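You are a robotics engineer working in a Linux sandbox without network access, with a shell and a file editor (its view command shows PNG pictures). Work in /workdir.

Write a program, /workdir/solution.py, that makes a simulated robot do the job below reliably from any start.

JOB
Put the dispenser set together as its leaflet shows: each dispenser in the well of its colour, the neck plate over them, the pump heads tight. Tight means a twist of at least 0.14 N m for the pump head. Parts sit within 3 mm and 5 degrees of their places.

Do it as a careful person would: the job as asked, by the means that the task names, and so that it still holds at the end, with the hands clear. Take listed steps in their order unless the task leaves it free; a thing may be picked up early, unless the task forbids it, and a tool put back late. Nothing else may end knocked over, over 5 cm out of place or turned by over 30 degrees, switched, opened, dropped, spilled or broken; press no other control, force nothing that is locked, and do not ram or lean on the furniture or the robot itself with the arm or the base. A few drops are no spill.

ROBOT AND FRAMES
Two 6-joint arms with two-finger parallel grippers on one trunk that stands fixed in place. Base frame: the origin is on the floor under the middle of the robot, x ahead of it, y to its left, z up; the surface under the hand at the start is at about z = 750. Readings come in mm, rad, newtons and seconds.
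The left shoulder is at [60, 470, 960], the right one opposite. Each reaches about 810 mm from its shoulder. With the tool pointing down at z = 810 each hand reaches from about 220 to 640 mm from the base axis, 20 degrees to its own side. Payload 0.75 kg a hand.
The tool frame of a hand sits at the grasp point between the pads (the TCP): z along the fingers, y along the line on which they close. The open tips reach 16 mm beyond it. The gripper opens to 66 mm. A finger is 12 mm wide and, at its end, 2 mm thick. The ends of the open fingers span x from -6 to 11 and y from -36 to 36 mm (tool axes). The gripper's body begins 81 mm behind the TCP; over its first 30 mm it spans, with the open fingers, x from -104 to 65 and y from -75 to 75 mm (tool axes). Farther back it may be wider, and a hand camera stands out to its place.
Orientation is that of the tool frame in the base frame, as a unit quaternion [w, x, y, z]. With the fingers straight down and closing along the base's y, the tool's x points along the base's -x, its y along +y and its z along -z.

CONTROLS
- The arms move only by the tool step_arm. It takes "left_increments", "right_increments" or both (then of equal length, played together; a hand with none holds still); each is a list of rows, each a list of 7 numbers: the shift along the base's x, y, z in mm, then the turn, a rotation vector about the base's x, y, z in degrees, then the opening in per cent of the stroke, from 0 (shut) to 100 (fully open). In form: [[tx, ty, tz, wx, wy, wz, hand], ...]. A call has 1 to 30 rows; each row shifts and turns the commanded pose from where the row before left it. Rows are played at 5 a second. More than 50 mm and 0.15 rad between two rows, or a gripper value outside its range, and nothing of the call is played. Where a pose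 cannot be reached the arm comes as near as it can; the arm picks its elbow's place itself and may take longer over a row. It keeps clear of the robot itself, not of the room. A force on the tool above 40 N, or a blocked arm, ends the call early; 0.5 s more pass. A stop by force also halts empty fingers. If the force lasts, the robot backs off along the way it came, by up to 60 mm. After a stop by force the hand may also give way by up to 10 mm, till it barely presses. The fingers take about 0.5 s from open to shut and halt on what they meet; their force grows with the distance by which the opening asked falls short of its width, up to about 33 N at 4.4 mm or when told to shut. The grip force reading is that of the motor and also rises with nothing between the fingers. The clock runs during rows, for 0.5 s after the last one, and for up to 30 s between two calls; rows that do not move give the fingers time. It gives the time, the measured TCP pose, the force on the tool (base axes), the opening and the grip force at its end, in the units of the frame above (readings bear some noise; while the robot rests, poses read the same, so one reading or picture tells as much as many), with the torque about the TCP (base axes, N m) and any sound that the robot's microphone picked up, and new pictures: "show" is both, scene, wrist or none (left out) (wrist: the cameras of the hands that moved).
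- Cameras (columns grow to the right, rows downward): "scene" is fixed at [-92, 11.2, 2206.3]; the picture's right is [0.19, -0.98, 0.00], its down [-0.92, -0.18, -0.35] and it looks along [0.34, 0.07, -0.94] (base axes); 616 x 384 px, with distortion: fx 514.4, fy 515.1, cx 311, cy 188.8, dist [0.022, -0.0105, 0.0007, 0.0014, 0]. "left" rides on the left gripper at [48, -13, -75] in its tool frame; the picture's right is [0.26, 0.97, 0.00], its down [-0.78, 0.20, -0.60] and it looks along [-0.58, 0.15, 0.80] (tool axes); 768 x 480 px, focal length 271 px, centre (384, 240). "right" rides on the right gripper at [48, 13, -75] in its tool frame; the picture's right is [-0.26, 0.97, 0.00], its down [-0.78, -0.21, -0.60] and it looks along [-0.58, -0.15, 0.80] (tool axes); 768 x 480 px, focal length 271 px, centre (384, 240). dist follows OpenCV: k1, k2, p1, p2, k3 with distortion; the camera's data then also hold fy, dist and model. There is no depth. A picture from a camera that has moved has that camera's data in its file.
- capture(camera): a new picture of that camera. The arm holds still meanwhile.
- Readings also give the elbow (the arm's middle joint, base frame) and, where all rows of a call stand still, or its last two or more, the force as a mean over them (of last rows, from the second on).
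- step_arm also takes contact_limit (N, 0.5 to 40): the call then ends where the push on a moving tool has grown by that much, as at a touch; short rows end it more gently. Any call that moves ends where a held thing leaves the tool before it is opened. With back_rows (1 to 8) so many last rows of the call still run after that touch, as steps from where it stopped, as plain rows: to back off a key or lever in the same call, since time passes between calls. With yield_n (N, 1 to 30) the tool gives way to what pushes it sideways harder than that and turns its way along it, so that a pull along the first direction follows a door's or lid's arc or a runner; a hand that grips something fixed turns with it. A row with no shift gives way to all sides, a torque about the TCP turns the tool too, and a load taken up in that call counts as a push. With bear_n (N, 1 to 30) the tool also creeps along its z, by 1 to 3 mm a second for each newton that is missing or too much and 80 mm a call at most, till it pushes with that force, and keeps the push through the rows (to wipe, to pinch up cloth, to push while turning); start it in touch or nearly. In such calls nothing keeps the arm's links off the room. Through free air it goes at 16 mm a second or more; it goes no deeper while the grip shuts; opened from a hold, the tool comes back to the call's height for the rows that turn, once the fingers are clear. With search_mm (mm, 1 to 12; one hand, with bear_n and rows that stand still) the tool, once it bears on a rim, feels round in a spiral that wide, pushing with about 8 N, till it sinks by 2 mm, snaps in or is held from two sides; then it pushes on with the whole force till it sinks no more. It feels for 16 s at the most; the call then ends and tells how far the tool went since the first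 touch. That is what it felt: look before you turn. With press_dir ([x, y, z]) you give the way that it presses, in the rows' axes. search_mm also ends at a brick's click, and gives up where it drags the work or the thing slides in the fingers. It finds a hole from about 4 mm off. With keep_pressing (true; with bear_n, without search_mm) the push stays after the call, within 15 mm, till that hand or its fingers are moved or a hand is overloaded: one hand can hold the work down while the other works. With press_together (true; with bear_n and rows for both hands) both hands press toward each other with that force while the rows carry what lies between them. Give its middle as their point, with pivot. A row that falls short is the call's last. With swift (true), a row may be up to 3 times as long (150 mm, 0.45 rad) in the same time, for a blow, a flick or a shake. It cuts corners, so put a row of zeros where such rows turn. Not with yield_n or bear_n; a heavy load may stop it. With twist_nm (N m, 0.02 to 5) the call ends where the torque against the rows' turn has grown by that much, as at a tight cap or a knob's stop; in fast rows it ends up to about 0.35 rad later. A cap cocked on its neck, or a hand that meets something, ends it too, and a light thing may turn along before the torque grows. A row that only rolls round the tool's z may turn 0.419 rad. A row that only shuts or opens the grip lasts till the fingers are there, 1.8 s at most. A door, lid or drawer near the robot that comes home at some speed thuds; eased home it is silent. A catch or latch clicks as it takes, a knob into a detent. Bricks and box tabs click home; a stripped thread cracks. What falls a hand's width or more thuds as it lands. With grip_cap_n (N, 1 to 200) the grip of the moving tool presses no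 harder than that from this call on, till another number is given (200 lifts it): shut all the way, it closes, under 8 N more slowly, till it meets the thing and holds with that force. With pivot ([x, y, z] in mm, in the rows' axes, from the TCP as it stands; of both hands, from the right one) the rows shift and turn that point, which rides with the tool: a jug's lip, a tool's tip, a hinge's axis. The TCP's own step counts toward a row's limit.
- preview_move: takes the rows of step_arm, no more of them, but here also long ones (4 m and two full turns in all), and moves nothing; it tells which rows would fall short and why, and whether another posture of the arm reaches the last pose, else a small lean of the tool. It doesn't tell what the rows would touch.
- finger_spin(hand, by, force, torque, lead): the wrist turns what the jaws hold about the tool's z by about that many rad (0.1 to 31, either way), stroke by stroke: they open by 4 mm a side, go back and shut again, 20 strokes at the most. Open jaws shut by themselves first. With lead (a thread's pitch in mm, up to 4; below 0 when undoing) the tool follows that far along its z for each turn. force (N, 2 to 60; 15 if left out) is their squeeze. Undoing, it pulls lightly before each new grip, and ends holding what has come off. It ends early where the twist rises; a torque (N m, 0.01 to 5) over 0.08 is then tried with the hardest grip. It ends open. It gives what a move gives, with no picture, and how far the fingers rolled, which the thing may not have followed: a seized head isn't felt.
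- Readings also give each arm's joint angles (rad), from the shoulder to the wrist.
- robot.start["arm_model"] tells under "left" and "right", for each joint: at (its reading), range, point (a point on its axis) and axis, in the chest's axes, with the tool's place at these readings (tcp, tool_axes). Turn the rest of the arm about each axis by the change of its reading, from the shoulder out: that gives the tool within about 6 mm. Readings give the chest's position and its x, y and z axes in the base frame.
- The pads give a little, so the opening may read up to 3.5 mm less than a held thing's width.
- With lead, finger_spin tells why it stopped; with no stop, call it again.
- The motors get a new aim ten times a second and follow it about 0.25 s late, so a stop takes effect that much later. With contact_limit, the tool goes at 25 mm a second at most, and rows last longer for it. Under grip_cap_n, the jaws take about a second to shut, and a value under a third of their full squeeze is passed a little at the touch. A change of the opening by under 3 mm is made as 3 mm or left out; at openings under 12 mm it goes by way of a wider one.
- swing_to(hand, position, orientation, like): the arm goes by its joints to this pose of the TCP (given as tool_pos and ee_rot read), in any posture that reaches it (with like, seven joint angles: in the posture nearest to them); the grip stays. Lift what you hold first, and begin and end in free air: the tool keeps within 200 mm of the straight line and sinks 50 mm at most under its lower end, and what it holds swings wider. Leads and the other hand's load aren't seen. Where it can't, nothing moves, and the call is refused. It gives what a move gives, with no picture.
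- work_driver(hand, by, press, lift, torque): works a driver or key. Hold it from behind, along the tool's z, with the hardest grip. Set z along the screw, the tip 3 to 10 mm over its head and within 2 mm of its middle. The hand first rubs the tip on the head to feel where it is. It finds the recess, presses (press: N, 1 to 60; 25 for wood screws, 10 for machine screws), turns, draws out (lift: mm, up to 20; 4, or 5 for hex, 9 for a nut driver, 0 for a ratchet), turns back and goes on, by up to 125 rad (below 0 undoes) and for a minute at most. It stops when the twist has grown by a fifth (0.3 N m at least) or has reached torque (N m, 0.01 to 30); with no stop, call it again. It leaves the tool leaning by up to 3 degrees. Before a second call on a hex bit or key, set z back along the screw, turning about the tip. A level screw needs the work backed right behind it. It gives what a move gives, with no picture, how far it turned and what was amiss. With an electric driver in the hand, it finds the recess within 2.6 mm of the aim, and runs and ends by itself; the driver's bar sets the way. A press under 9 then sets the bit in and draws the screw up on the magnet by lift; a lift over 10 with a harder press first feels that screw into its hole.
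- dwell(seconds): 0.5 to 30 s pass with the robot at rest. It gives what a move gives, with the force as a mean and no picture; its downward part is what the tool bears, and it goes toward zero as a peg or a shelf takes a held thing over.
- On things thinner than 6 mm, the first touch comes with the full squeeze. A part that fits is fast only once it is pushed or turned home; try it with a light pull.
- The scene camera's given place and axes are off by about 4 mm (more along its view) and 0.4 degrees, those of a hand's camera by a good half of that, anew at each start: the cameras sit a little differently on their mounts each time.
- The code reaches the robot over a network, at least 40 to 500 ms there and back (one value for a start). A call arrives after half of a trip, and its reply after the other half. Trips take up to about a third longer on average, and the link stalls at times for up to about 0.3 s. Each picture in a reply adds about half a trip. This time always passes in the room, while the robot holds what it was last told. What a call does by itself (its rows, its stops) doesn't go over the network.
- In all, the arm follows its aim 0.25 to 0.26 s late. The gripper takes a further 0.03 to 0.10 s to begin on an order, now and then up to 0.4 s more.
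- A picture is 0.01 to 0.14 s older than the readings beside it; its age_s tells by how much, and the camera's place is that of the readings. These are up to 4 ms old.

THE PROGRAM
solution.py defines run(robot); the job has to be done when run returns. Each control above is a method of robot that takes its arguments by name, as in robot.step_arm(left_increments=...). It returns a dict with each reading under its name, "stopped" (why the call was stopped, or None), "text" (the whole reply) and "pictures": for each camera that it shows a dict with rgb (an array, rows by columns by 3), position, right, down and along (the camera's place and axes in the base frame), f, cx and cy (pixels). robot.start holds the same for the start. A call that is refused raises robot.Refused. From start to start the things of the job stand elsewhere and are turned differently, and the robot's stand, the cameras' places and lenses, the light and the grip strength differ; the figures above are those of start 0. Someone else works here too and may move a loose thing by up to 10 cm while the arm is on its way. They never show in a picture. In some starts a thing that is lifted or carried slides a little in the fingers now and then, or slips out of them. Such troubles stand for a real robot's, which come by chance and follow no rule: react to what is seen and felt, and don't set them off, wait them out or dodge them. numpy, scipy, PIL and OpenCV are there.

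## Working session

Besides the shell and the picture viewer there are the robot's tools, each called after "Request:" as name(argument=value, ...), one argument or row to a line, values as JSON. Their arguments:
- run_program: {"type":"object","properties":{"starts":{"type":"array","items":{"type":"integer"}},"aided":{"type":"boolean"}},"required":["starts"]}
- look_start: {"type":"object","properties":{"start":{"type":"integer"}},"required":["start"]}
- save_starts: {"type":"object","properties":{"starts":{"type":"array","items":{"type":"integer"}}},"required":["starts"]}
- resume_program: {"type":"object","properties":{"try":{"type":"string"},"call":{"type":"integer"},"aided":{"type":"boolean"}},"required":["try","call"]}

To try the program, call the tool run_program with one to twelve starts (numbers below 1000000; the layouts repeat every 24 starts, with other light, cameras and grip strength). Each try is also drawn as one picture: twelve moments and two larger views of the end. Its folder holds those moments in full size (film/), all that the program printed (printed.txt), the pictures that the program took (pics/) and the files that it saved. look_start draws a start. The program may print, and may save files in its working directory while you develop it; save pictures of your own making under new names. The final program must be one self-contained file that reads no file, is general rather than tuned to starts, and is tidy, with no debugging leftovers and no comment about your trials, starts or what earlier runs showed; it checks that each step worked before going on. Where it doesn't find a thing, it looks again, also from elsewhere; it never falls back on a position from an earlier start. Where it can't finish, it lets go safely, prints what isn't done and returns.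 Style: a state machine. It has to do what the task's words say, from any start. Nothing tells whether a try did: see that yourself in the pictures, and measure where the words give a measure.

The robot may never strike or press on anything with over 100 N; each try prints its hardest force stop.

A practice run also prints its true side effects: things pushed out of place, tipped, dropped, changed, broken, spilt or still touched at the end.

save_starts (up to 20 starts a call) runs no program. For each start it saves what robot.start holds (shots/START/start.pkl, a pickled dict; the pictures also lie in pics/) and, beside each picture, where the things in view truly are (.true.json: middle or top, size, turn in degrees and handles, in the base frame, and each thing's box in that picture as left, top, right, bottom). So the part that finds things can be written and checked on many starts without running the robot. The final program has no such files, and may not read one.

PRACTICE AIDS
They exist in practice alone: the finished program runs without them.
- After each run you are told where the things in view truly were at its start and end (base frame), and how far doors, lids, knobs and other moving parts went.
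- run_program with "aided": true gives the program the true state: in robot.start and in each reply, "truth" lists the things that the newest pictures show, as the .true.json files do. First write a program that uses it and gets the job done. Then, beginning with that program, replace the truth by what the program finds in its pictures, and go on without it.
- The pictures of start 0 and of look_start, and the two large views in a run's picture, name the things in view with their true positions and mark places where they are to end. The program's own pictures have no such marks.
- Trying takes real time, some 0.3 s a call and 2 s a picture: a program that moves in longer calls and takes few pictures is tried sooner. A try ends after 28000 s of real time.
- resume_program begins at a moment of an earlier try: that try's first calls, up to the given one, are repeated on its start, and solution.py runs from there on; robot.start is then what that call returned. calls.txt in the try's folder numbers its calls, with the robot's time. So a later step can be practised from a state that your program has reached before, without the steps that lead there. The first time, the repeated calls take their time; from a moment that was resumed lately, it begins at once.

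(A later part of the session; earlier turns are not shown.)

```bash
cd /workdir && cat src/h_room.py src/i_arm.py
```

```text
# -------------------------------------------------------------- the room

# Heights of the parts' origins over the caddy's when they sit; a pump head before it is screwed down.
SEAT_HEIGHT = {Bottle: 43.0, Plate: 79.0, Pump: 84.0}
THREAD_PITCH, THREAD_LENGTH = 3.0, 6.0


class Room:
    """What is known of the things on the table, and how much space they leave."""

    def __init__(self):
        self.board, self.caddy, self.plate = Board(), Caddy(), Plate()
        self.bottles = [Bottle(colour) for colour in COLOURS]
        self.pumps = [Pump() for _ in WELLS]
        self.pieces = [*self.bottles, self.plate, *self.pumps]
        self.parts = [self.board, self.caddy, *self.pieces]
        self.terrain = Terrain()
        self.surveyed, self.unsure = False, True

    def known(self, *but):
        return [part for part in self.parts if part.pose is not None and part not in but]

    def seats(self, part):
        """The poses at which a piece sits in the set, whether they are free or not."""
        wells, count = {Bottle: ([part.well], 4), Plate: ([0], 2), Pump: (WELLS, 24)}[type(part)]
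        return self.caddy.pose @ np.array([pose([x, 0, SEAT_HEIGHT[type(part)]], spin(2, 2 * np.pi * k / count))
                                           for x in wells for k in range(count)])

    def seat(self, part):
        """The seat nearest to the piece."""
        return min(self.seats(part), key=lambda seat: norm(gap(part.pose, seat) * [1, 1, 1, 10, 10, 10]))

    def niches(self, part):
        """Poses at which a part sits in or round others that are known."""
        if part is self.caddy:
            return [bottle.pose @ pose(axes=spin(2, turn)) @ pose([x, 0, -SEAT_HEIGHT[Bottle]])
                    for bottle in self.bottles if abs(apply(inv(self.board.pose), bottle.place)[2] - 64) < 4
                    for turn in (0, np.pi / 2) for x in WELLS]
        if self.caddy.pose is None or part is self.board:
            return []
        holes = [self.board.pose @ pose([205, y, 56]) for y in Board.HOLES if part in self.pumps]
        return [*self.seats(part)[::24], *holes]

    def offset(self, part):
        """The step from a piece's nearest seat to where it is; endless while either is unknown."""
        if part.pose is None or self.caddy.pose is None:
            return np.full(6, np.inf)
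        return gap(self.seat(part), part.pose)

    def sits(self, part):
        """Whether a piece is in its seat, which leaves it hardly any play; a pump head, straight on a thread."""
        off = self.offset(part)
        if isinstance(part, Pump):
            return norm(off[:2]) < 4.5 and -12 < off[2] < 4 and norm(off[3:5]) < 6.5 * DEG
        return norm(off[:2]) < 6 and abs(off[2]) < 5 and norm(off[3:]) < 6.5 * DEG

    def caught(self, part):
        """Whether a piece is so far into its seat that it can be let go; a pump head may be cocked on the rim."""
        off = self.offset(part)
        shift, turn = (10, norm(off[3:5]) / 25) if isinstance(part, Pump) else (2.5, norm(off[3:]) / 6)
        return self.sits(part) or (norm(off[:2]) < shift and -12 < off[2] < part.CAUGHT and turn < DEG)

    def on_neck(self, part):
        return isinstance(part, Pump) and self.caught(part)

    def well_under(self, pump):
        return round(apply(inv(self.caddy.pose), self.seat(pump)[:3, 3])[0])

    def covered(self):
        return self.bottles if self.sits(self.plate) else []

    def assembly(self):
        return Group(self.known(self.board, *self.loose()), self.caddy.pose, "caddy")

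    def loose(self):
        return [part for part in self.known(self.board, self.caddy, *self.covered())
                if not self.sits(part) and not self.on_neck(part)]

    def shift(self, part, where):
        """Notes a part's new pose; the caddy stays level and takes along all that it holds."""
        if part is not self.caddy:
            part.pose = where
            return
        motion = pose(where[:3, 3], frame(self.board.pose[:3, 2], where[:3, 1])) @ inv(part.pose)
        for member in self.assembly().parts:
            member.pose = motion @ member.pose

    def height(self, points):
        """How far points are over the board or table, or, while unsure, over what may stand there."""
        if self.unsure:
            return points[..., 2] - (TABLE_Z + 135)
        local = apply(inv(self.board.pose), points)
        return local[..., 2] + np.clip((abs(local[..., :2]) - self.board.extent[:2]).max(-1) - 3, 0, 8)

    def space(self, tools, balls, bodies, grazing=False):
        """The least distance from everything of balls that ride on each tool pose.

        When grazing, mere points may come close to the board and table.
        """
        points = apply(tools, balls[:, :3])
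        height = self.height(points) * np.where(grazing & (balls[:, 3] == 0), 60, 1)
        distance = np.minimum(height, self.terrain.distance(points))
        for body in [PLATFORM, *bodies]:
            distance = np.minimum(distance, (body.block if body is self.board else body).distance(points))
        return (distance - balls[:, 3]).min(-1)

    def arm_space(self, side, joints, balls, bodies, grazing=False):
        """The same for arm postures, with the forearm."""
        tools, points, axes = chain(side, joints)
        forearms = pose(points[..., 2, :], frame(axes[..., 3, :], axes[..., 2, :]))
        sleeve = np.array([(0, 0, z, 45) for z in np.linspace(0, FOREARM, 7)])
        return np.minimum(self.space(tools, balls, bodies, grazing), self.space(forearms, sleeve, bodies))


# ---------------------------------------------------------------- the arms

TOUCH, STRAIN = 4.0, 25.0  # N against a motion: that bear out a contact, and that end it in any case
CARE = np.array([1, 1, 0.45, 45, 45, 45])  # how much the errors of a pose count
APPROACH = 50.0  # how far behind a grasp the straight approach begins
RELEASE = 12.0  # how much wider the fingers open to let go


class Setback(Exception):
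    """A step did not work out, so that the robot has to look and think again."""


class Arm:
    """Moves one arm in the room's true frame, and keeps its readings.

    A joint sticks till its aim leads it by its friction; lead tells, from -1
    to 1, how much of that dead band each joint's aim has taken up. The bias is
    what the last picture showed to be left of the tool's error in this posture.
    """

    def __init__(self, robot, side, calibration, room):
        self.robot, self.side, self.calibration, self.room = robot, side, calibration, room
        self.note(robot.start)
        self.lead, self.aimed, self.bias, self.asked_opening = np.zeros(6), np.zeros(6), pose(), FULL_OPENING
        self.other = self.load = self.hold = self.mount = None
        self.claims, self.goal = [], self.read
        self.random = np.random.default_rng(SIDES.index(side))

    def note(self, reply):
        def get(key):
            return np.array(reply[f"{self.side}_{key}"], float)

        joints = np.delete(get("joint angles"), 2)
        joints[[0, 3, 5]] *= -SIGN[self.side]
        self.read = pose(get("tool_pos"), forward(self.side, joints)[:3, :3])
        self.force, self.torque, self.opening = get("contact_force"), get("ft_torque"), float(get("opening"))

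    @property
    def tool(self):
        return self.bias @ self.calibration.true_tool(self.side, self.read)

    @property
    def joints(self):
        return inverse(self.side, self.tool)

    def bodies(self):
        return arm_bodies(self.side, self.tool, self.opening)

    def balls(self):
        load = [carried(self.hold, self.load.balls)] if self.load else []
        return np.vstack([hand_balls(self.opening), *load])

    def obstacles(self):
        """The parts, and the other arm both where it is and where it is about to go."""
        claimed = [body for tool in self.other.claims for body in arm_bodies(self.other.side, tool, FULL_OPENING)]
        return self.room.known(self.load) + self.other.bodies() + claimed

    def view(self, picture):
        view = View(self.side, picture, self.read, self.opening, self.other.bodies(), self.calibration)
        self.mount = view.mount
        return view

    def look(self):
        """A new view, lined up with the known things in it."""
        view = self.view(self.robot.capture(camera=self.side)["pictures"][self.side])
        if self.room.surveyed:
            loads, origin = [arm.load for arm in (self, self.other) if arm.load], pose(apply(self.tool, 60 * Z))
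            scene = Group(self.room.known(*loads), origin)
            if fit(scene, [view], loads, freedom(1.5, 0.25)) > FAIR:
                self.bias = origin @ inv(scene.pose)
            view.locate(self.calibration, self.bias)
        return view

    def play(self, changes):
        """Plays rows that change the joints' aims, each counted from now."""
        before = inverse(self.side, self.read)
        aim = before + (self.lead - SAG) * friction(self.side, before)
        rows = [[*step[:3], *step[3:] / DEG, 100 * self.asked_opening / FULL_OPENING]
                for step in itertools.starmap(gap, itertools.pairwise(forward(self.side, [aim, *(aim + changes)])))]
        for start in range(0, len(rows), 30):
            reply = self.robot.step_arm(**{self.side + "_increments": np.array(rows[start:start + 30]).tolist()})
            self.note(reply)
            if self.load:
                self.load.pose = self.tool @ self.hold
            if reply["stopped"]:
                self.lead = SAG.clip(0, 1)
                raise Setback(f"the {self.side} arm was stopped: {reply['stopped']}")
        moved, self.aimed = inverse(self.side, self.read) - before, self.aimed + changes[-1]
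        self.lead = np.where(moved * np.sign(changes[-1]) > 0.012, np.sign(moved),
                             np.clip(self.lead + (changes[-1] - moved) / friction(self.side, before), -1, 1))

    def grip(self, opening):
        self.asked_opening = min(opening, FULL_OPENING)
        self.play(np.zeros((3, 6)))

    def take_up(self, change):
        """Most of the dead band that the joints' aims have to cross to make a change."""
        band = friction(self.side, self.joints)
        return 0.8 * band * (np.sign(change) - self.lead) * np.clip(abs(change) / 0.004 - 0.5, 0, 1)

    def miss(self, tool):
        """The weighted error, at the load's lower end if there is one, and how the joints change it."""
        tip = apply(self.hold, self.load.TIP * Z) if self.load else np.zeros(3)
        return CARE * gap(self.tool @ pose(tip), tool @ pose(tip)), CARE[:, None] * jacobian(self.side, self.joints, tip)

    def way_to(self, tool):
        """The joints' change to a pose nearby; the jerky shoulder and elbow are not stirred for a trifle."""
        change, rates = inverse(self.side, tool) - self.joints, self.miss(tool)[1]
        jerks, ways = 0.8 - 0.4 * np.sign(change) * self.lead, []
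        for spared in ([], [1], [2], [1, 2]):
            used = np.delete(np.arange(6), spared)
            way = np.zeros(6)
            way[used] = np.linalg.lstsq(rates[:, used], rates @ change)[0]
            ways.append((norm(rates @ (change - way)) - min(jerks[spared].sum(), 1.3), way))
        return min(ways, key=lambda item: item[0])[1]

    def glide(self, tool, stride=15.0, tolerance=1.1, patience=8.0):
        """Goes straight to a pose, making up for the soft joints; gives the distance left.

        It ends early where the aim has run on by patience while something holds
        the hand back, and never stays pressing on that.
        """
        if slack(self.side, tool) < -0.03:
            raise Setback("a pose is out of reach")
        start = self.goal if norm(self.miss(self.goal)[0]) < 3 else self.tool
        way, strain, self.goal = gap(start, tool), np.zeros(6), tool
        count, done = int(size(way) / stride) + 1, 0
        for tries in range(-count - int(patience / stride), 10):
            if norm(self.miss(tool)[0]) < tolerance * (1 + 0.2 * max(tries - 1, 0)):
                break
            change = self.way_to(nudged(start, way * min((done + 1) / count, 1))) * (1 if done < count else 0.8)
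            before, rates = self.joints, jacobian(self.side, self.joints)[:3]
            asked, rows = rates @ change, int(max(norm(rates @ change) / 7, abs(change).max() / 0.06)) + 1
            self.play(self.take_up(change) + np.outer(np.arange(1, rows + 1) / rows, change))
            missed = change - (self.joints - before)
            stuck = rates @ missed @ asked > 0.5 * asked @ asked
            strain, done = missed + strain * stuck, done + (not stuck)
            lag, push = rates @ strain @ unit(asked), -self.force @ unit(asked)
            if push > STRAIN or lag > patience * (1 if push > TOUCH else 2) * (2 if unit(asked)[2] > 0.3 else 1):
                break
        if norm(self.miss(tool)[0]) > tolerance and norm(jacobian(self.side, self.joints)[:3] @ strain) > 3:
            self.play(-np.outer((0.5, 1), strain))
        return norm(gap(self.tool, tool)[:3])

    def drag(self, tool):
        """Glides against friction and then lets the joints unbend; gives the distance left."""
        relaxed = self.aimed - self.joints
        left = self.glide(tool, stride=10, tolerance=4, patience=70)
        self.play(np.outer((0.25, 0.5, 0.75, 1), relaxed - self.aimed + self.joints))
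        return left

    def follow(self, postures):
        """Swings through free air, straight in the joints from each posture to the next."""
        pace, self.bias = 0.6 if self.load else 1.0, pose()
        for posture in postures:
            start = self.joints
            change = posture - start
            bands = friction(self.side, start), friction(self.side, posture)
            change += (np.clip(change / 0.01, -0.8, 0.8) - SAG) * bands[1] - (self.lead - SAG) * bands[0]
            for count in itertools.count(2):
                shares = (1 - np.cos(np.linspace(0, np.pi, count + 1))) / 2
                path = forward(self.side, start + np.outer(shares, change))
                turns = rotvec(path[1:, :3, :3] @ path[:-1, :3, :3].transpose(0, 2, 1))
                if (norm(np.diff(path[:, :3, 3], axis=0), axis=1).max() < 45 * pace
                        and norm(turns, axis=1).max() < 0.14
                        and np.diff(shares).max() * abs(change).max() < 0.2):
                    break
            self.play(np.outer([*shares[1:], 1], change))
            if norm(gap(self.tool, forward(self.side, posture))[:3]) > 25:
                raise Setback("the arm did not get to the end of its way")

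    def route(self, goal, margin=25.0):
        """Postures that lead to the goal's through free air, or None."""
        start, balls, bodies = self.joints, self.balls(), self.obstacles()

        def free(a, b):
            count = int(np.sum(abs(b - a) * [600, 600, 450, 220, 220, 100]) / 25) + 2
            postures = a + np.outer(np.linspace(0, 1, count), b - a)
            if leeway(postures).min() < min(leeway(start), leeway(goal), 0.05):
                return False
            space = self.room.arm_space(self.side, postures, balls, bodies)
            ramp = np.arange(count) * 2.0
            return np.all(space >= np.minimum(margin, np.minimum(space[0] + ramp, space[-1] + ramp[::-1]) - 3))

        def raised(posture, share):
            lift = self.random.normal(0, 0.12, 6) - self.random.uniform(0, 1) * np.array([0, 0.6, 0.2, 0, 0, 0])
            return np.clip(posture + share * lift, LOWEST + 0.08, HIGHEST - 0.08)

        for attempt in range(80):
            stops = [[], [(start + goal) / 2], [start, goal]][attempt and 1 + attempt // 4 % 2]
            stops = [raised(stop, 0.2 + attempt / 70) for stop in stops]
            if stops and self.room.arm_space(self.side, np.array(stops), balls, bodies).min() < margin:
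                continue
            if all(itertools.starmap(free, itertools.pairwise([start, *stops, goal]))):
                return [*stops, goal]
        return None

    def roomy(self, tool):
        """The lowest pose over the given one from which the arm can swing freely."""
        inward = unit((SHOULDER[self.side] - tool[:3, 3]) * [1, 1, 0])
        tools = shifted(tool, np.array([rise * (Z + lean * inward) for rise in range(0, 140, 15) for lean in (0, 0.25)]))
        space = self.room.space(tools, self.balls(), self.obstacles())
        return tools[np.argmax(np.where(slack(self.side, tools) > 0.03, np.minimum(space, 25), -np.inf))]

    def withdraw(self):
        above = self.roomy(self.tool)
        if size(gap(self.tool, above)) > 1:
            self.glide(above, stride=25, tolerance=4)

    def travel(self, tool, tolerance=2.0):
        self.withdraw()
        above = self.roomy(tool)
        postures = slack(self.side, above) > 0 and self.route(inverse(self.side, above))
        if not postures:
            raise Setback("no free way for the arm")
        self.follow(postures)
        self.glide(above, tolerance=2 * tolerance)
        self.glide(tool, stride=20, tolerance=tolerance)

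    def park(self):
        rest = pose([270, 400 * SIGN[self.side], 1080], DOWN)
        if norm(gap(self.tool, rest)[:3]) > 60:
            self.travel(rest, tolerance=20)

    def pinch(self, part, width):
        self.grip(0)
        if not width - 4.5 < self.opening < width + 3:
            raise Setback(f"the fingers did not close on the {part.name}")

    def take(self, part, width):
        """Takes on a load, which slides to the middle between the fingers."""
        self.pinch(part, width)
        self.load, self.hold = part, inv(self.tool) @ part.pose
        self.hold[1, 3] = 0

    def holding(self):
        return self.load is not None and self.opening > 2

    def lift(self):
        """Raises the load clear of its place."""
        tools = [shifted(self.tool, rise * Z) for rise in (45, 25, 10, 0)]
        self.glide(max(tools, key=lambda tool: slack(self.side, tool) > 0), tolerance=4)
        self.withdraw()

    def let_go(self):
        """Opens the fingers a little, backs away along them and opens them wide."""
        self.load = None
        if self.asked_opening == 0:
            self.grip(self.opening + RELEASE)
        ways = [backed(self.tool, APPROACH), shifted(self.tool, 30 * Z), self.tool]
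        self.glide(max(ways, key=lambda tool: slack(self.side, tool) > 0), tolerance=4)
        self.withdraw()
        self.grip(FULL_OPENING)
        self.claims = []

    def jiggle(self, width):
        """Shoves what lies loose between the fingers a little to either side."""
        middle, reach = self.goal, (self.opening - width) / 2 + 2.6
        middle = shifted(middle, (self.tool - middle)[2, 3] * Z)
        for shift in (reach, -reach, 0):
            self.glide(middle @ pose(shift * Y), tolerance=1.3)

    def roll(self, turn):
        """Turns clockwise about the tool's axis, sinking with the thread; gives the twist against it."""
        self.goal = self.goal @ pose(turn * THREAD_PITCH / (2 * np.pi) * Z)
        change = 0.5 * self.way_to(self.goal) + turn * np.eye(6)[5]
        self.goal = self.goal @ pose(axes=spin(2, turn))
        self.play(np.outer(np.linspace(0, 1, int(abs(turn) / 0.125) + 2)[1:], change))
        return -self.torque @ self.read[:3, 2]

    def outlooks(self, target, near, far, lowest=45 * DEG, count=1200):
        """Reachable tool poses, with their eyes, that have the target above the fingers in the picture."""
        draw = self.random.uniform
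        rise, turn = np.arcsin(draw(np.sin(lowest), 1, count)), draw(-np.pi, np.pi, count)
        back = (spin(2, turn) @ spin(1, -rise))[..., 0]
        eyes = target + back * draw(near, far, (count, 1))
        ray = np.c_[draw(-0.25, 0.25, count), draw(-0.58, -0.48, count), np.ones(count)]
        axes = frame(-back, self.random.normal(size=(count, 3))) @ frame(ray, Y).transpose(0, 2, 1)
        tools = pose(eyes, axes) @ inv(self.calibration.true_mount(self.side, self.mount))
        keep = (slack(self.side, tools) > 0.1) & (abs(inverse(self.side, tools)[:, 3]) < 1.7)
        return tools[keep], eyes[keep]
```

```bash
cd /workdir && cat src/j_eyes.py
```

```text
# ------------------------------------------------------------ looking round


class Eyes:
    """Takes the hand cameras to where they see well, and keeps the room up to date."""

    def __init__(self, arms, room, calibration):
        self.arms, self.room, self.calibration = arms, room, calibration
        self.cloud = None

    def visit(self, arm, tools, merits, margin=30.0):
        """A view from the best of the tool poses that the arm gets to, as a list of one or none."""
        order = np.argsort(-merits)[:150]
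        postures = inverse(arm.side, tools[order])
        free = self.room.arm_space(arm.side, postures, arm.balls(), arm.obstacles()) > margin
        for posture in postures[free][:4]:
            route = arm.route(posture)
            if route:
                arm.follow(route)
                return [arm.look()]
        return []

    def tour(self, targets, origin, near, far):
        """Views from unlike postures of targets on the table's left half, and of their mirror images."""
        views, weights = [], np.array([2, 2, 2, 1, 1.5, 0.7])
        for arm in self.arms:
            arm.other.park()
            taken = [arm.joints * weights]
            for x, y in targets:
                tools = arm.outlooks(np.r_[origin[:2] + (x, y * SIGN[arm.side]), TABLE_Z + 10], near, far)[0][:150]
                distances = cdist(inverse(arm.side, tools) * weights, taken)
                views += self.visit(arm, tools, distances.min(1) - 0.25 * distances[:, -1])
                taken.append(arm.joints * weights)
        return views

    def examine(self, arm, points, bodies, eyes=(), count=1, margin=30.0):
        """Close views of the points, from directions unlike those of the given eyes and of each other."""
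        target, eyes, views = points.mean(0), list(eyes), []
        for _ in range(count):
            tools, spots = arm.outlooks(target, 150, 380, lowest=20 * DEG, count=3000)
            hidden = np.any([body.hides(points, spots[:, None], 1.0)
                             for body in [PLATFORM, *bodies, *arm.other.bodies()]], 0).mean(1)
            sight = target + np.multiply.outer(np.linspace(0.2, 1, 16), spots - target)
            merits = (-3 * hidden - 2 * (self.room.terrain.distance(sight).min(0) < 1)
                      - norm(spots - target, axis=1) / 200 - 0.1 * norm(inverse(arm.side, tools) - arm.joints, axis=1))
            if eyes:
                merits += 2 * np.min([np.sin(angle(spots - target, eye - target)) for eye in eyes], 0).clip(0, 0.8)
            views += self.visit(arm, tools, merits, margin)
            eyes += [view.eye for view in views]
        return views

    def calibrate(self, views):
        for view in views:
            self.calibration.add(view, TABLE_Z + 5)
        self.calibration.solve(TABLE_Z + 5)
        for view in views:
            view.locate(self.calibration)

    def survey(self, start):
        """Calibrates the arms from high up, finds the board and maps what stands round it."""
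        room = self.room
        views = start + self.tour([(330, 230), (500, 230), (520, 60), (400, 0), (330, 60), (420, 150)],
                                  40 * Y, 330, 450)
        self.calibrate(views)
        if self.calibration.doubt > 2:
            raise Setback("the pictures do not fit together")
        self.find([room.board], views)
        triples = self.look_beyond_board()
        close = self.tour_board(mapped_from=triples)
        self.calibrate(close + [triple[1] for triple in triples])
        return views + close + [triple[1] for triple in triples]

    def look_beyond_board(self):
        """Triples of views, a short step apart, of the board's surroundings."""
        shots = {"right": [((0, -360, 20), -300, X), ((150, -150, 100), -190, Y)],
                 "left": [((150, 60, 100), 110, Y), ((170, 370, 140), 330, Y), ((-20, 440, 20), 380, -X)]}
        board, triples = self.room.board.place, []
        for arm in self.arms[::-1]:
            arm.other.park()
            for target, y, across in shots[arm.side]:
                eye = np.array([290, board[1] + y, TABLE_Z + 380])
                ray = board + target - eye
                tool = pose(eye, frame(ray, np.cross(ray, across)) @ frame([0, -0.55, 1], Y).T) @ inv(arm.mount)
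                triples.append([view for x, y in ((-22, 28), (0, 0), (28, 22))
                                for view in self.visit(arm, shifted(tool, [[x, y * SIGN[arm.side], 0]]), np.ones(1), 0)])
        return [triple for triple in triples if len(triple) == 3]

    def tour_board(self, mapped_from=()):
        if mapped_from:
            self.cloud = np.vstack([Terrain.stereo(middle, [a, b]) for a, middle, b in mapped_from])
            self.room.terrain.build(self.cloud, self.room.board, [])
        return self.tour([(-70, 40), (-70, 200), (-30, 290), (60, 270), (130, 150), (60, 30), (0, 160)],
                         self.room.board.place, 220, 340)

    def allowed(self, points):
        """Where a part may be: near the board, and inside nothing else."""
        room = self.room
        if room.board.pose is None:
            return np.ones(len(points), bool)
        free = [body.distance(points) > 2 for body in [PLATFORM, *room.known()] if not isinstance(body, Bottle)]
        return (np.all(free, 0) & (abs(apply(inv(room.board.pose), points))[:, :2] < (430, 280)).all(1)
                & (room.terrain.distance(points + 25 * Z) > 0) & (PLATFORM.distance(points + 50 * Z) > 15))

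    def nearer_arm(self, part):
        return min(self.arms, key=lambda arm: stretch(arm.side, part.place))

    def look_at(self, part, arm=None, count=2):
        arm = arm or self.nearer_arm(part)
        arm.other.park()
        return self.examine(arm, apply(part.pose, part.balls[::12, :3]), self.room.known(part), count=count)

    def find(self, parts, views):
        """Searches the views for those of the like parts that are missing, adding close views in case of doubt."""
        room, missing = self.room, [part for part in parts if part.pose is None]
        for attempt in itertools.takewhile(lambda _: missing, itertools.count()):
            finds, placed = search(missing[0], views, room.known(), self.allowed, room.niches(missing[0])), []
            for merit, twin in finds:
                if missing and merit > SURE and all(norm(twin.place - part.place) > 24 for part in room.known() if part in parts):
                    placed.append(missing.pop())
                    placed[-1].pose = twin.pose
            if not placed:
                if attempt >= 2 or not finds or self.cloud is None:
                    raise Setback(f"a {missing[0].name} was not found")
                views += self.look_at(finds[0][1], count=3)

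    def refit(self, part, views, play):
        """Fits a part near its pose, which it keeps if it is not there; gives the quality.

        The caddy is fitted together with what it holds, and stays level.
        """
        room, poses, shape = self.room, [part.pose], part
        if part is room.caddy:
            shape, play = room.assembly(), play * [1, 1, 0.2, 0.05, 0.05, 0.7]
        elif room.on_neck(part):
            seat = room.seat(part)
            poses += [seat, backed(seat, 5)] + [seat @ pose(7.5 * Z, rot(10 * DEG * axis)) for axis in ring(1, 0, count=6)[:, :3]]
        elif part in room.pieces and room.caddy.pose is not None and norm(gap(room.seat(part), part.pose)[:2]) < 10:
            poses.append(room.seat(part))
        elif isinstance(part, Pump) and play[0, 0] > 3:
            poses += [shifted(part.pose, rolled * np.cross(part.pose[:3, 2], Z)) for rolled in (-16, -8, 8, 16)]
        others = room.known(*shape.parts) if part is room.caddy else room.known(part)
        quality, where = best_fit(shape, poses, nearest(views, shape, others), others, play)
        if quality > FAIR:
            room.shift(part, where)
            if part in room.bottles and room.sits(part):
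                part.pose = room.seat(part)
        return quality

    def take_stock(self, views):
        """Finds every part: where it last was, else anywhere."""
        room = self.room
        self.refit(room.board, views, freedom(5, 1.5, 1, 0.2))
        for part in room.known(room.board, *room.covered()):
            if self.refit(part, views, freedom(4, 4)) < FAIR:
                views += self.look_at(part)
                if self.refit(part, views[-2:], freedom(6, 5)) < FAIR:
                    part.pose = None
        for bottle in room.bottles:
            self.find([bottle], views)
        if room.caddy.pose is None:
            self.find([room.caddy], views)
            self.read_labels(views)
        self.find([room.plate], views)
        self.find(room.pumps, views)
        self.cloud = room.terrain.build(self.cloud, room.board, room.known())
        room.surveyed, room.unsure = True, False

    def read_labels(self, views):
        """Tells each bottle its well, by the colours of the caddy's labels."""
        caddy, readings = self.room.caddy, []
        for where in (caddy.pose, caddy.pose @ pose(axes=spin(2, np.pi))):
            points = apply(where, np.vstack([lattice(x + np.arange(-18, 19, 6), [-30.5], (-2, 10)) for x in WELLS]))
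            total, count = np.zeros((3, 3)), np.full((3, 1), 2.0)
            for view in nearest(views, caddy, [], 20):
                if unit(view.eye - caddy.place) @ where[:3, 1] < -0.3:
                    seen = view.sees(points, self.room.known(caddy)).reshape(3, -1, 1)
                    tints = view.pick(np.dstack([view.tint(colour) for colour in COLOURS]), view.project(points))
                    total += (tints.reshape(3, -1, 3) * seen).sum(1)
                    count += seen.sum(1)
            readings += [(np.sort((total / count)[order, range(3)])[1:].prod(), order, where)
                         for order in itertools.permutations(range(3))]
        merit, order, caddy.pose = max(readings, key=lambda reading: reading[0])
        self.label_merit = merit, order  # DEV
        if merit < 0.05:
            caddy.pose = None
            raise Setback("the caddy's labels could not be read")
        for bottle, index in zip(self.room.bottles, order):
            bottle.well = WELLS[index]

    def keep_track(self, views, *needed):
        """Refits the needed parts and what else the views show well; a part that has left its place is a setback."""
        room = self.room
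        for part in room.known(room.board, *[arm.load for arm in self.arms]):
            shape = room.assembly() if part is room.caddy else Group([part], part.pose)
            points, others = apply(part.pose, shape.balls[::5, :3]), room.known(*shape.parts)
            good = [view for view in views
                    if view.sees(points, others).mean() > 0.5 and norm(view.eye - part.place) < 380]
            if part in needed or (len(good) >= 2 and part in [room.caddy, *room.loose()]):
                if self.refit(part, views, freedom(3, 3, 1.5, 1.5)) < (FAIR if part in needed else POOR):
                    raise Setback(f"the {part.name} is not where it was")

    def confirm(self, part, view):
        """A part that the view should show has to be there."""
        others = self.room.known(part)
        if view.sees(apply(part.pose, part.balls[::5, :3]), others).mean() > 0.4:
            if fit(part.at(part.pose), [view], others, freedom(2, 2, 1, 1)) < POOR:
                raise Setback(f"the {part.name} has been moved")

    def measure_hold(self, arm, views):
        """Finds how the load lies in the fingers, between which it may have slid and swung."""
        part, tool = arm.load, arm.tool
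        if not arm.holding():
            raise Setback(f"the {part.name} slipped out of the fingers")
        part.pose = tool @ arm.hold
        pad, (x, y, z) = apply(tool, [3.5, 0, 8]), tool[:3, :3].T
        poses = [pose(pad + slide, rot(swing * DEG * y)) @ pose(-pad) @ part.pose
                 for slide in (0 * x, -10 * Z, 10 * x, -10 * x) for swing in (0, 12, -12, 25, -25, 40, -40)]
        play = np.vstack([np.c_[[3 * x, 3 * z], np.zeros((2, 3))], freedom(1, 1),
                          5 * DEG * np.r_[np.cross(y, part.place - pad), y]])
        quality, where = best_fit(part, poses, views, self.room.known(part), play, GOOD)
        if quality < 0.9 * FAIR:
            raise Setback(f"the {part.name} does not lie in the fingers as it should")
        part.pose, arm.hold = where, inv(tool) @ where

    def sight_seat(self, part, goal, views):
        """The seat nearest to the goal as the views show it, shifted with the necks that it goes over."""
        room, offsets = self.room, []
        self.keep_track(views, room.caddy)
        seat = room.seat(part.at(goal))
        for bottle in [] if isinstance(part, Bottle) else room.bottles:
            neck = Neck().at(bottle.pose)
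            if (part.at(seat).distance(apply(neck.pose, 40 * Z)[None])[0] < 9
                    and fit(neck, views, room.known(bottle), freedom(0.8, 0.1, 0.5)) > GOOD):
                offsets.append(apply(neck.pose, Neck.TIP * Z) - apply(room.seat(bottle), Neck.TIP * Z))
        return shifted(seat, np.sum(offsets, 0) / (len(offsets) + 0.3))

    def inspect(self, arm, part):
        """Takes a close look at a part that has to be where it was."""
        views = self.look_at(part, arm)
        self.keep_track(views, part)
        if self.room.on_neck(part):
            find_nozzle(part, views, self.room.known(part))
        return views
```

```bash
cd /workdir && cat src/k_plan.py
```

```text
# ---------------------------------------------------------------- planning

Move = collections.namedtuple("Move", "merit arm part hold width opening origin goal use")

RUN_UP = 8.0  # the drop over which a part is brought into line
UPRIGHT_REACH = 568.0  # how far from its shoulder a hand works well pointing straight down
HANDY = 24.0  # the merit below which a move is cramped
STRADDLE = Pump.COLLAR + 10  # the opening with which the fingers go down round a pump head


def best_of(moves):
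    return max(filter(None, moves), key=lambda move: move.merit, default=None)


class Planner:
    """Chooses arms, holds and goals that are in reach and leave the most room."""

    def __init__(self, arms, room):
        self.arms, self.room = arms, room
        self.random = np.random.default_rng(0)
        self.margin, self.moved = 3.0, []

    def sift(self, side, stations, openings, costs, bodies, least):
        """The indices, merits and clearances of candidates in reach that have the least room at all their stations."""
        joints = inverse(side, stations[0])
        merits = -3 * (abs(joints[:, 3]) - 1.3).clip(0) - 12 * (0.95 - joints[:, 2]).clip(0) - costs
        order = np.argsort(-merits + self.random.normal(0, 5, len(merits)))
        order = order[(leeway(joints[order]) > 0.07) & (stations[0][order, 2, 2] < -0.15)][:5000]
        joints = inverse(side, np.array([tools[order] for tools in stations]))
        ease = leeway(joints).min(0)
        space = np.where(ease > 0.07, 30.0, least)
        for postures, coarseness in [(joints[0], 11), (joints[0], 3), *zip(joints, itertools.repeat(1))]:
            space[np.cumsum(space > least) > 200 * coarseness ** 1.35] = least
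            for opening in np.unique(openings):
                live = (space > least) & (openings[order] == opening)
                space[live] = np.minimum(space[live], self.room.arm_space(
                    side, postures[live], hand_balls(opening)[::coarseness], bodies, grazing=True))
        merits = merits[order] + 30 * np.minimum(ease, 0.25) + np.interp(space, (0, 3, 7, 20), (-10, 0, 10, 15))
        return order[space > least], merits[space > least], space[space > least]

    def grasps(self, arm, part, starts, use):
        """Moves, still without a goal, by which the arm can take the part at one of the poses.

        Where few are found, the search closes in on those with the most room.
        """
        draws = self.random.random((7, 30000))
        for allowance in (5, 2, 0):
            holds, widths, costs = part.grips(draws, use)
            origins = starts[(draws[5] * len(starts)).astype(int)]
            openings = np.minimum(widths + 9 + 5 * np.floor(3 * draws[6]), FULL_OPENING)
            tools = origins @ inv(holds)
            stations = [*(backed(tools, distance) for distance in (0, 15, 32, APPROACH)), shifted(tools, 45 * Z)]
            order, merits, space = self.sift(arm.side, stations, openings, costs - 0.4 * (openings - widths),
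                                             self.room.known(part), self.margin - allowance)
            for width in np.unique(widths):
                balls = hand_balls(width)
                squeeze = part.at(pose()).distance(apply(inv(holds[order]), balls[:, :3])) - 2 * balls[:, 3].clip(0, 4)
                space[(squeeze.min(1) < -0.5) & (widths[order] == width)] = -np.inf
            if np.sum(space > self.margin) > 60 or not len(order):
                break
            best = self.random.choice(order[np.argsort(-space)[:40]], 2000)
            draws = (draws[:, best] + self.random.normal(0, 0.03, (7, len(best)))).clip(0, 0.999)
        return [Move(merit, arm, part, holds[i], widths[i], openings[i], origins[i], None, use)
                for i, merit in zip(order[space > self.margin], merits[space > self.margin])]

    def pairings(self, grasps, goals, bonus):
        """Moves that pair an arm's grasps with goals at which it can let go."""
        if not grasps or not len(goals):
            return []
        merits, (arm, *_), (part, *_), holds, widths, *_, (use, *_) = zip(*grasps)
        i, j = np.divmod(self.random.permutation(len(grasps) * len(goals))[:40000], len(goals))
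        tools = goals[j] @ inv(np.array(holds))[i]
        rise = {Use.SEAT: part.STOPS[0] + RUN_UP, Use.CARRY: 30, Use.DRAG: 5}[use]
        stations = [tools, backed(tools, 20), backed(tools, APPROACH), shifted(tools, rise / 2 * Z), shifted(tools, rise * Z)]
        order, merits, _ = self.sift(arm.side, stations, np.minimum(np.take(widths, i) + RELEASE, FULL_OPENING),
                                     -np.take(merits, i) - bonus[j], self.room.known(part), self.margin)
        return [grasps[i[k]]._replace(merit=merit, goal=goals[j[k]]) for k, merit in zip(order, merits)]

    def moves(self, part, use, goals, bonus, starts=None):
        """Ways for either arm to bring a part, from its pose or one of those given, to a goal."""
        starts = part.pose[None] if starts is None else starts
        return [move for arm in self.arms if len(starts) and len(goals)
                for move in self.pairings(self.grasps(arm, part, starts, use), goals, bonus)]

    def by_way_of(self, moves, use, ends):
        """The best of the moves after which the part can be taken anew and brought to one of the ends."""
        onward = moves and best_of(self.moves(moves[0].part, use, np.array([move.goal for move in moves]),
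                                              np.array([move.merit for move in moves]), ends))
        return onward and best_of(move for move in moves if np.array_equal(move.goal, onward.goal))

    def free_seats(self, part):
        """Seats and their merits; of the necks, the middle one is best taken first."""
        seats = self.room.seats(part)
        for other in self.room.known(part):
            if self.room.on_neck(other):
                seats = seats[norm(seats[:, :3, 3] - other.place, axis=1) > 30]
        return seats, -0.05 * norm((seats - self.room.caddy.pose)[:, :2, 3], axis=1)

    def on_board(self, part, axes, rim, count):
        """Random poses of a part resting on the board with the given axes, turned any way."""
        board = self.room.board
        turned = pose(axes=spin(2, self.random.uniform(-np.pi, np.pi, count)) @ axes)
        points = apply(turned, part.corners)
        limit = board.extent[:2] - rim
        low, high = -limit - points[..., :2].min(1), limit - points[..., :2].max(1)
        places = np.c_[low + (high - low) * self.random.random((count, 2)), -points[..., 2].min(1)]
        return board.pose @ shifted(turned, places)

    def free_spots(self, part):
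        """Poses on the board with room round them, and their merits; a lying bottle is best stood up."""
        roll, attitudes = heading(part.pose[2]), [np.eye(3)]
        if isinstance(part, Pump):
            attitudes = spin(1, -np.pi / 2) @ spin(2, np.array([-25, 0, 25]) * DEG - roll)
        elif isinstance(part, Bottle) and part.pose[2, 2] < 0.8:
            attitudes.append(spin(1, -np.pi / 2) @ spin(2, wrap(roll, np.pi / 2) - roll))
        spots = np.vstack([self.on_board(part, axes, 20 if isinstance(part, Pump) else 8, 4000 // len(attitudes))
                           for axes in attitudes])
        space = self.room.space(shifted(spots, 3 * Z), part.balls[::3], self.room.known(part), grazing=True)
        bonus = 0.4 * space.clip(0, 45) + 25 * spots[:, 2, 2] - 8 * angle(spots[:, 2, :3], part.pose[2, :3])
        return spots[space > 10], bonus[space > 10]

    def to_seat(self, part):
        return best_of(self.moves(part, Use.SEAT, *self.free_seats(part)))

    def aside(self, part):
        return best_of(self.moves(part, Use.CARRY, *self.free_spots(part)))

    def toward_seat(self, part):
        """A move that lays a part better for its seat, or that at least draws a bottle out of a tight place."""
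        spots, bonus = self.free_spots(part)
        move = self.by_way_of(self.moves(part, Use.CARRY, spots, bonus), Use.SEAT, self.free_seats(part)[0])
        if move or not isinstance(part, Bottle) or part.pose[2, 2] > 0.5:
            return move
        steps = self.random.uniform(-1, 1, (400, 6)) * [110, 110, 0, 0, 0, 70 * DEG]
        goals = np.array([nudged(part.pose, step) for step in steps])
        return self.by_way_of(self.drags(part, goals, -0.05 * np.array([*map(size, steps)])), Use.CARRY, spots)

    def swept(self, part, goal):
        return np.array([nudged(part.pose, share * gap(part.pose, goal)) for share in np.linspace(0, 1, 11)])

    def drags(self, part, goals, bonus):
        """Moves that draw a part straight over the surface that it rests on."""
        room = self.room
        others = room.known(*room.assembly().parts) if part is room.caddy else room.known(part)
        ways = np.array([self.swept(part, goal) for goal in goals]).reshape(-1, 11, 4, 4)
        space = room.space(shifted(ways, 12 * Z), part.balls[::2], others, grazing=True)
        ground = room.height(apply(ways, part.corners)).min(-1)
        free = ((space > np.linspace(-3, 12, 11)) & (ground > ground[:, :1].clip(None, 0) - 1.5)).all(1)
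        return self.moves(part, Use.DRAG, goals[free], (bonus + 0.2 * space[:, -1].clip(0, 45))[free])

    def overreach(self, caddies):
        """By how much the farthest well lies beyond the reach of an upright hand."""
        wells = apply(caddies, lattice(WELLS, [0], [0]))
        return np.min([stretch(side, wells) for side in SIDES], 0).max(-1) - UPRIGHT_REACH

    def stands(self):
        """Poses of the caddy with all wells in reach, the handiest first, and their merits."""
        room, caddy = self.room, self.room.caddy
        goals = self.on_board(caddy, np.eye(3), 6, 40000)
        goals = goals[self.overreach(goals) < -8]
        wells = apply(goals, lattice(WELLS, [0], [100]))
        bonus = (-0.12 * norm(wells - apply(caddy.pose, lattice(WELLS, [0], [100])), axis=2).max(1)
                 - 0.2 * self.overreach(goals).clip(-25) + 0.1 * room.terrain.distance(wells).min(1).clip(0, 130)
                 - 0.1 * np.max([stretch(side, wells) for side in SIDES], (0, 2)).clip(690))
        order = np.argsort(-bonus)[:150]
        return goals[order], bonus[order]

    def with_load(self, move):
        """The move again, else one aside, for the part as it now lies in the fingers; or None."""
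        part, grasp = move.part, move._replace(merit=0, hold=move.arm.hold)
        goals = self.free_seats(part) if move.use is Use.SEAT else (move.goal[None], np.zeros(1))
        for self.margin in (3.0, 0.5):
            for again in filter(None, [best_of(self.pairings([grasp], *goals))]):
                return again
        return best_of(self.pairings([grasp._replace(use=Use.CARRY)], *self.free_spots(part)))

    def screwing_grasp(self, arm, pump):
        """The upright tool pose round a collar, clear of the nozzles, that leaves the longest stroke."""
        room = self.room
        turns = heading(pump.pose[:3, 0]) + np.add.outer((0, 180), (-18, -9, 0, 9, 18)).ravel() * DEG
        collar = apply(room.seat(pump), (16 + np.clip(room.offset(pump)[2], -THREAD_LENGTH, 6)) * Z)
        tools = pose(collar + 9 * Z, spin(2, turns) @ DOWN)
        rolls = inverse(arm.side, tools)[:, 5]
        space = room.space(tools, hand_balls(STRADDLE), [other for other in room.pumps if other is not pump])
        return tools[np.argmin(np.where(rolls > LOWEST[5] + 0.12, rolls - space.clip(None, 3), np.inf))]

    def burdens(self, part):
        """The loose pieces that lie on or over a part."""
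        def over(other):
            points = apply(other.pose, other.balls[:, :3])
            return any(part.distance(points - drop * Z).min() < min(part.distance(points).min() - 1, 1)
                       for drop in (3, 7, 12, 18, 24, 30))

        return [other for other in self.room.loose() if other.place[2] > part.place[2] and over(other)]

    def make_room(self, part, poses, plan):
        """A move aside of a loose piece that lies near the part's poses and keeps the plan from working."""
        points = apply(poses, part.balls[:, :3])
        near = {other: other.distance(points).min() for other in self.room.loose() if other is not part}
        hidden, culprit = {}, None
        for other in sorted(near, key=near.get):
            if not culprit and near[other] < 100:
                hidden[other], other.pose = other.pose, None
                culprit = plan() and other
        for other in hidden:
            other.pose = hidden[other]
        return culprit and self.aside((self.burdens(culprit) or [culprit])[0])

    def onward(self, part):
        """The move to the part's seat, unless that is so cramped that a detour is better."""
        move = self.to_seat(part)
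        return move if move and (move.merit > HANDY or part in self.moved) else self.toward_seat(part) or move

    def options(self):
        """Moves that bring the job on, from the most direct to those that only make room."""
        room = self.room
        due = [part for part in room.loose() if type(part) is type(room.loose()[0])]
        free = [part for part in due if not self.burdens(part)]
        if isinstance(due[0], Pump) and self.overreach(room.caddy.pose) > 0:
            goals, bonus = self.stands()
            slide = functools.partial(self.drags, room.caddy, goals, bonus)
            yield best_of(slide()) or self.make_room(room.caddy, np.r_[[room.caddy.pose], goals[:5]], slide)
            return
        if isinstance(due[0], Pump):
            yield best_of(move for move in map(self.to_seat, free) if move and move.merit > HANDY)
        side = min(SIDES, key=lambda side: sum(stretch(side, part.place) for part in due))
        free.sort(key=lambda part: (part.pose[2, 2] > 0.5, -stretch(side, room.seat(part)[:3, 3])))
        yield from map(self.onward, free)
        for part in due:
            yield from map(self.aside, self.burdens(part))
            yield self.make_room(part, part.pose, functools.partial(self.onward, part))
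        yield from (self.aside(part) for part in free if part not in self.moved[-2:])

    def next_move(self):
        for self.margin in (3.0, 2.0, 0.5):
            for move in filter(None, self.options()):
                self.moved.append(move.part)
                return move
        raise Setback("no part can be moved safely")
```

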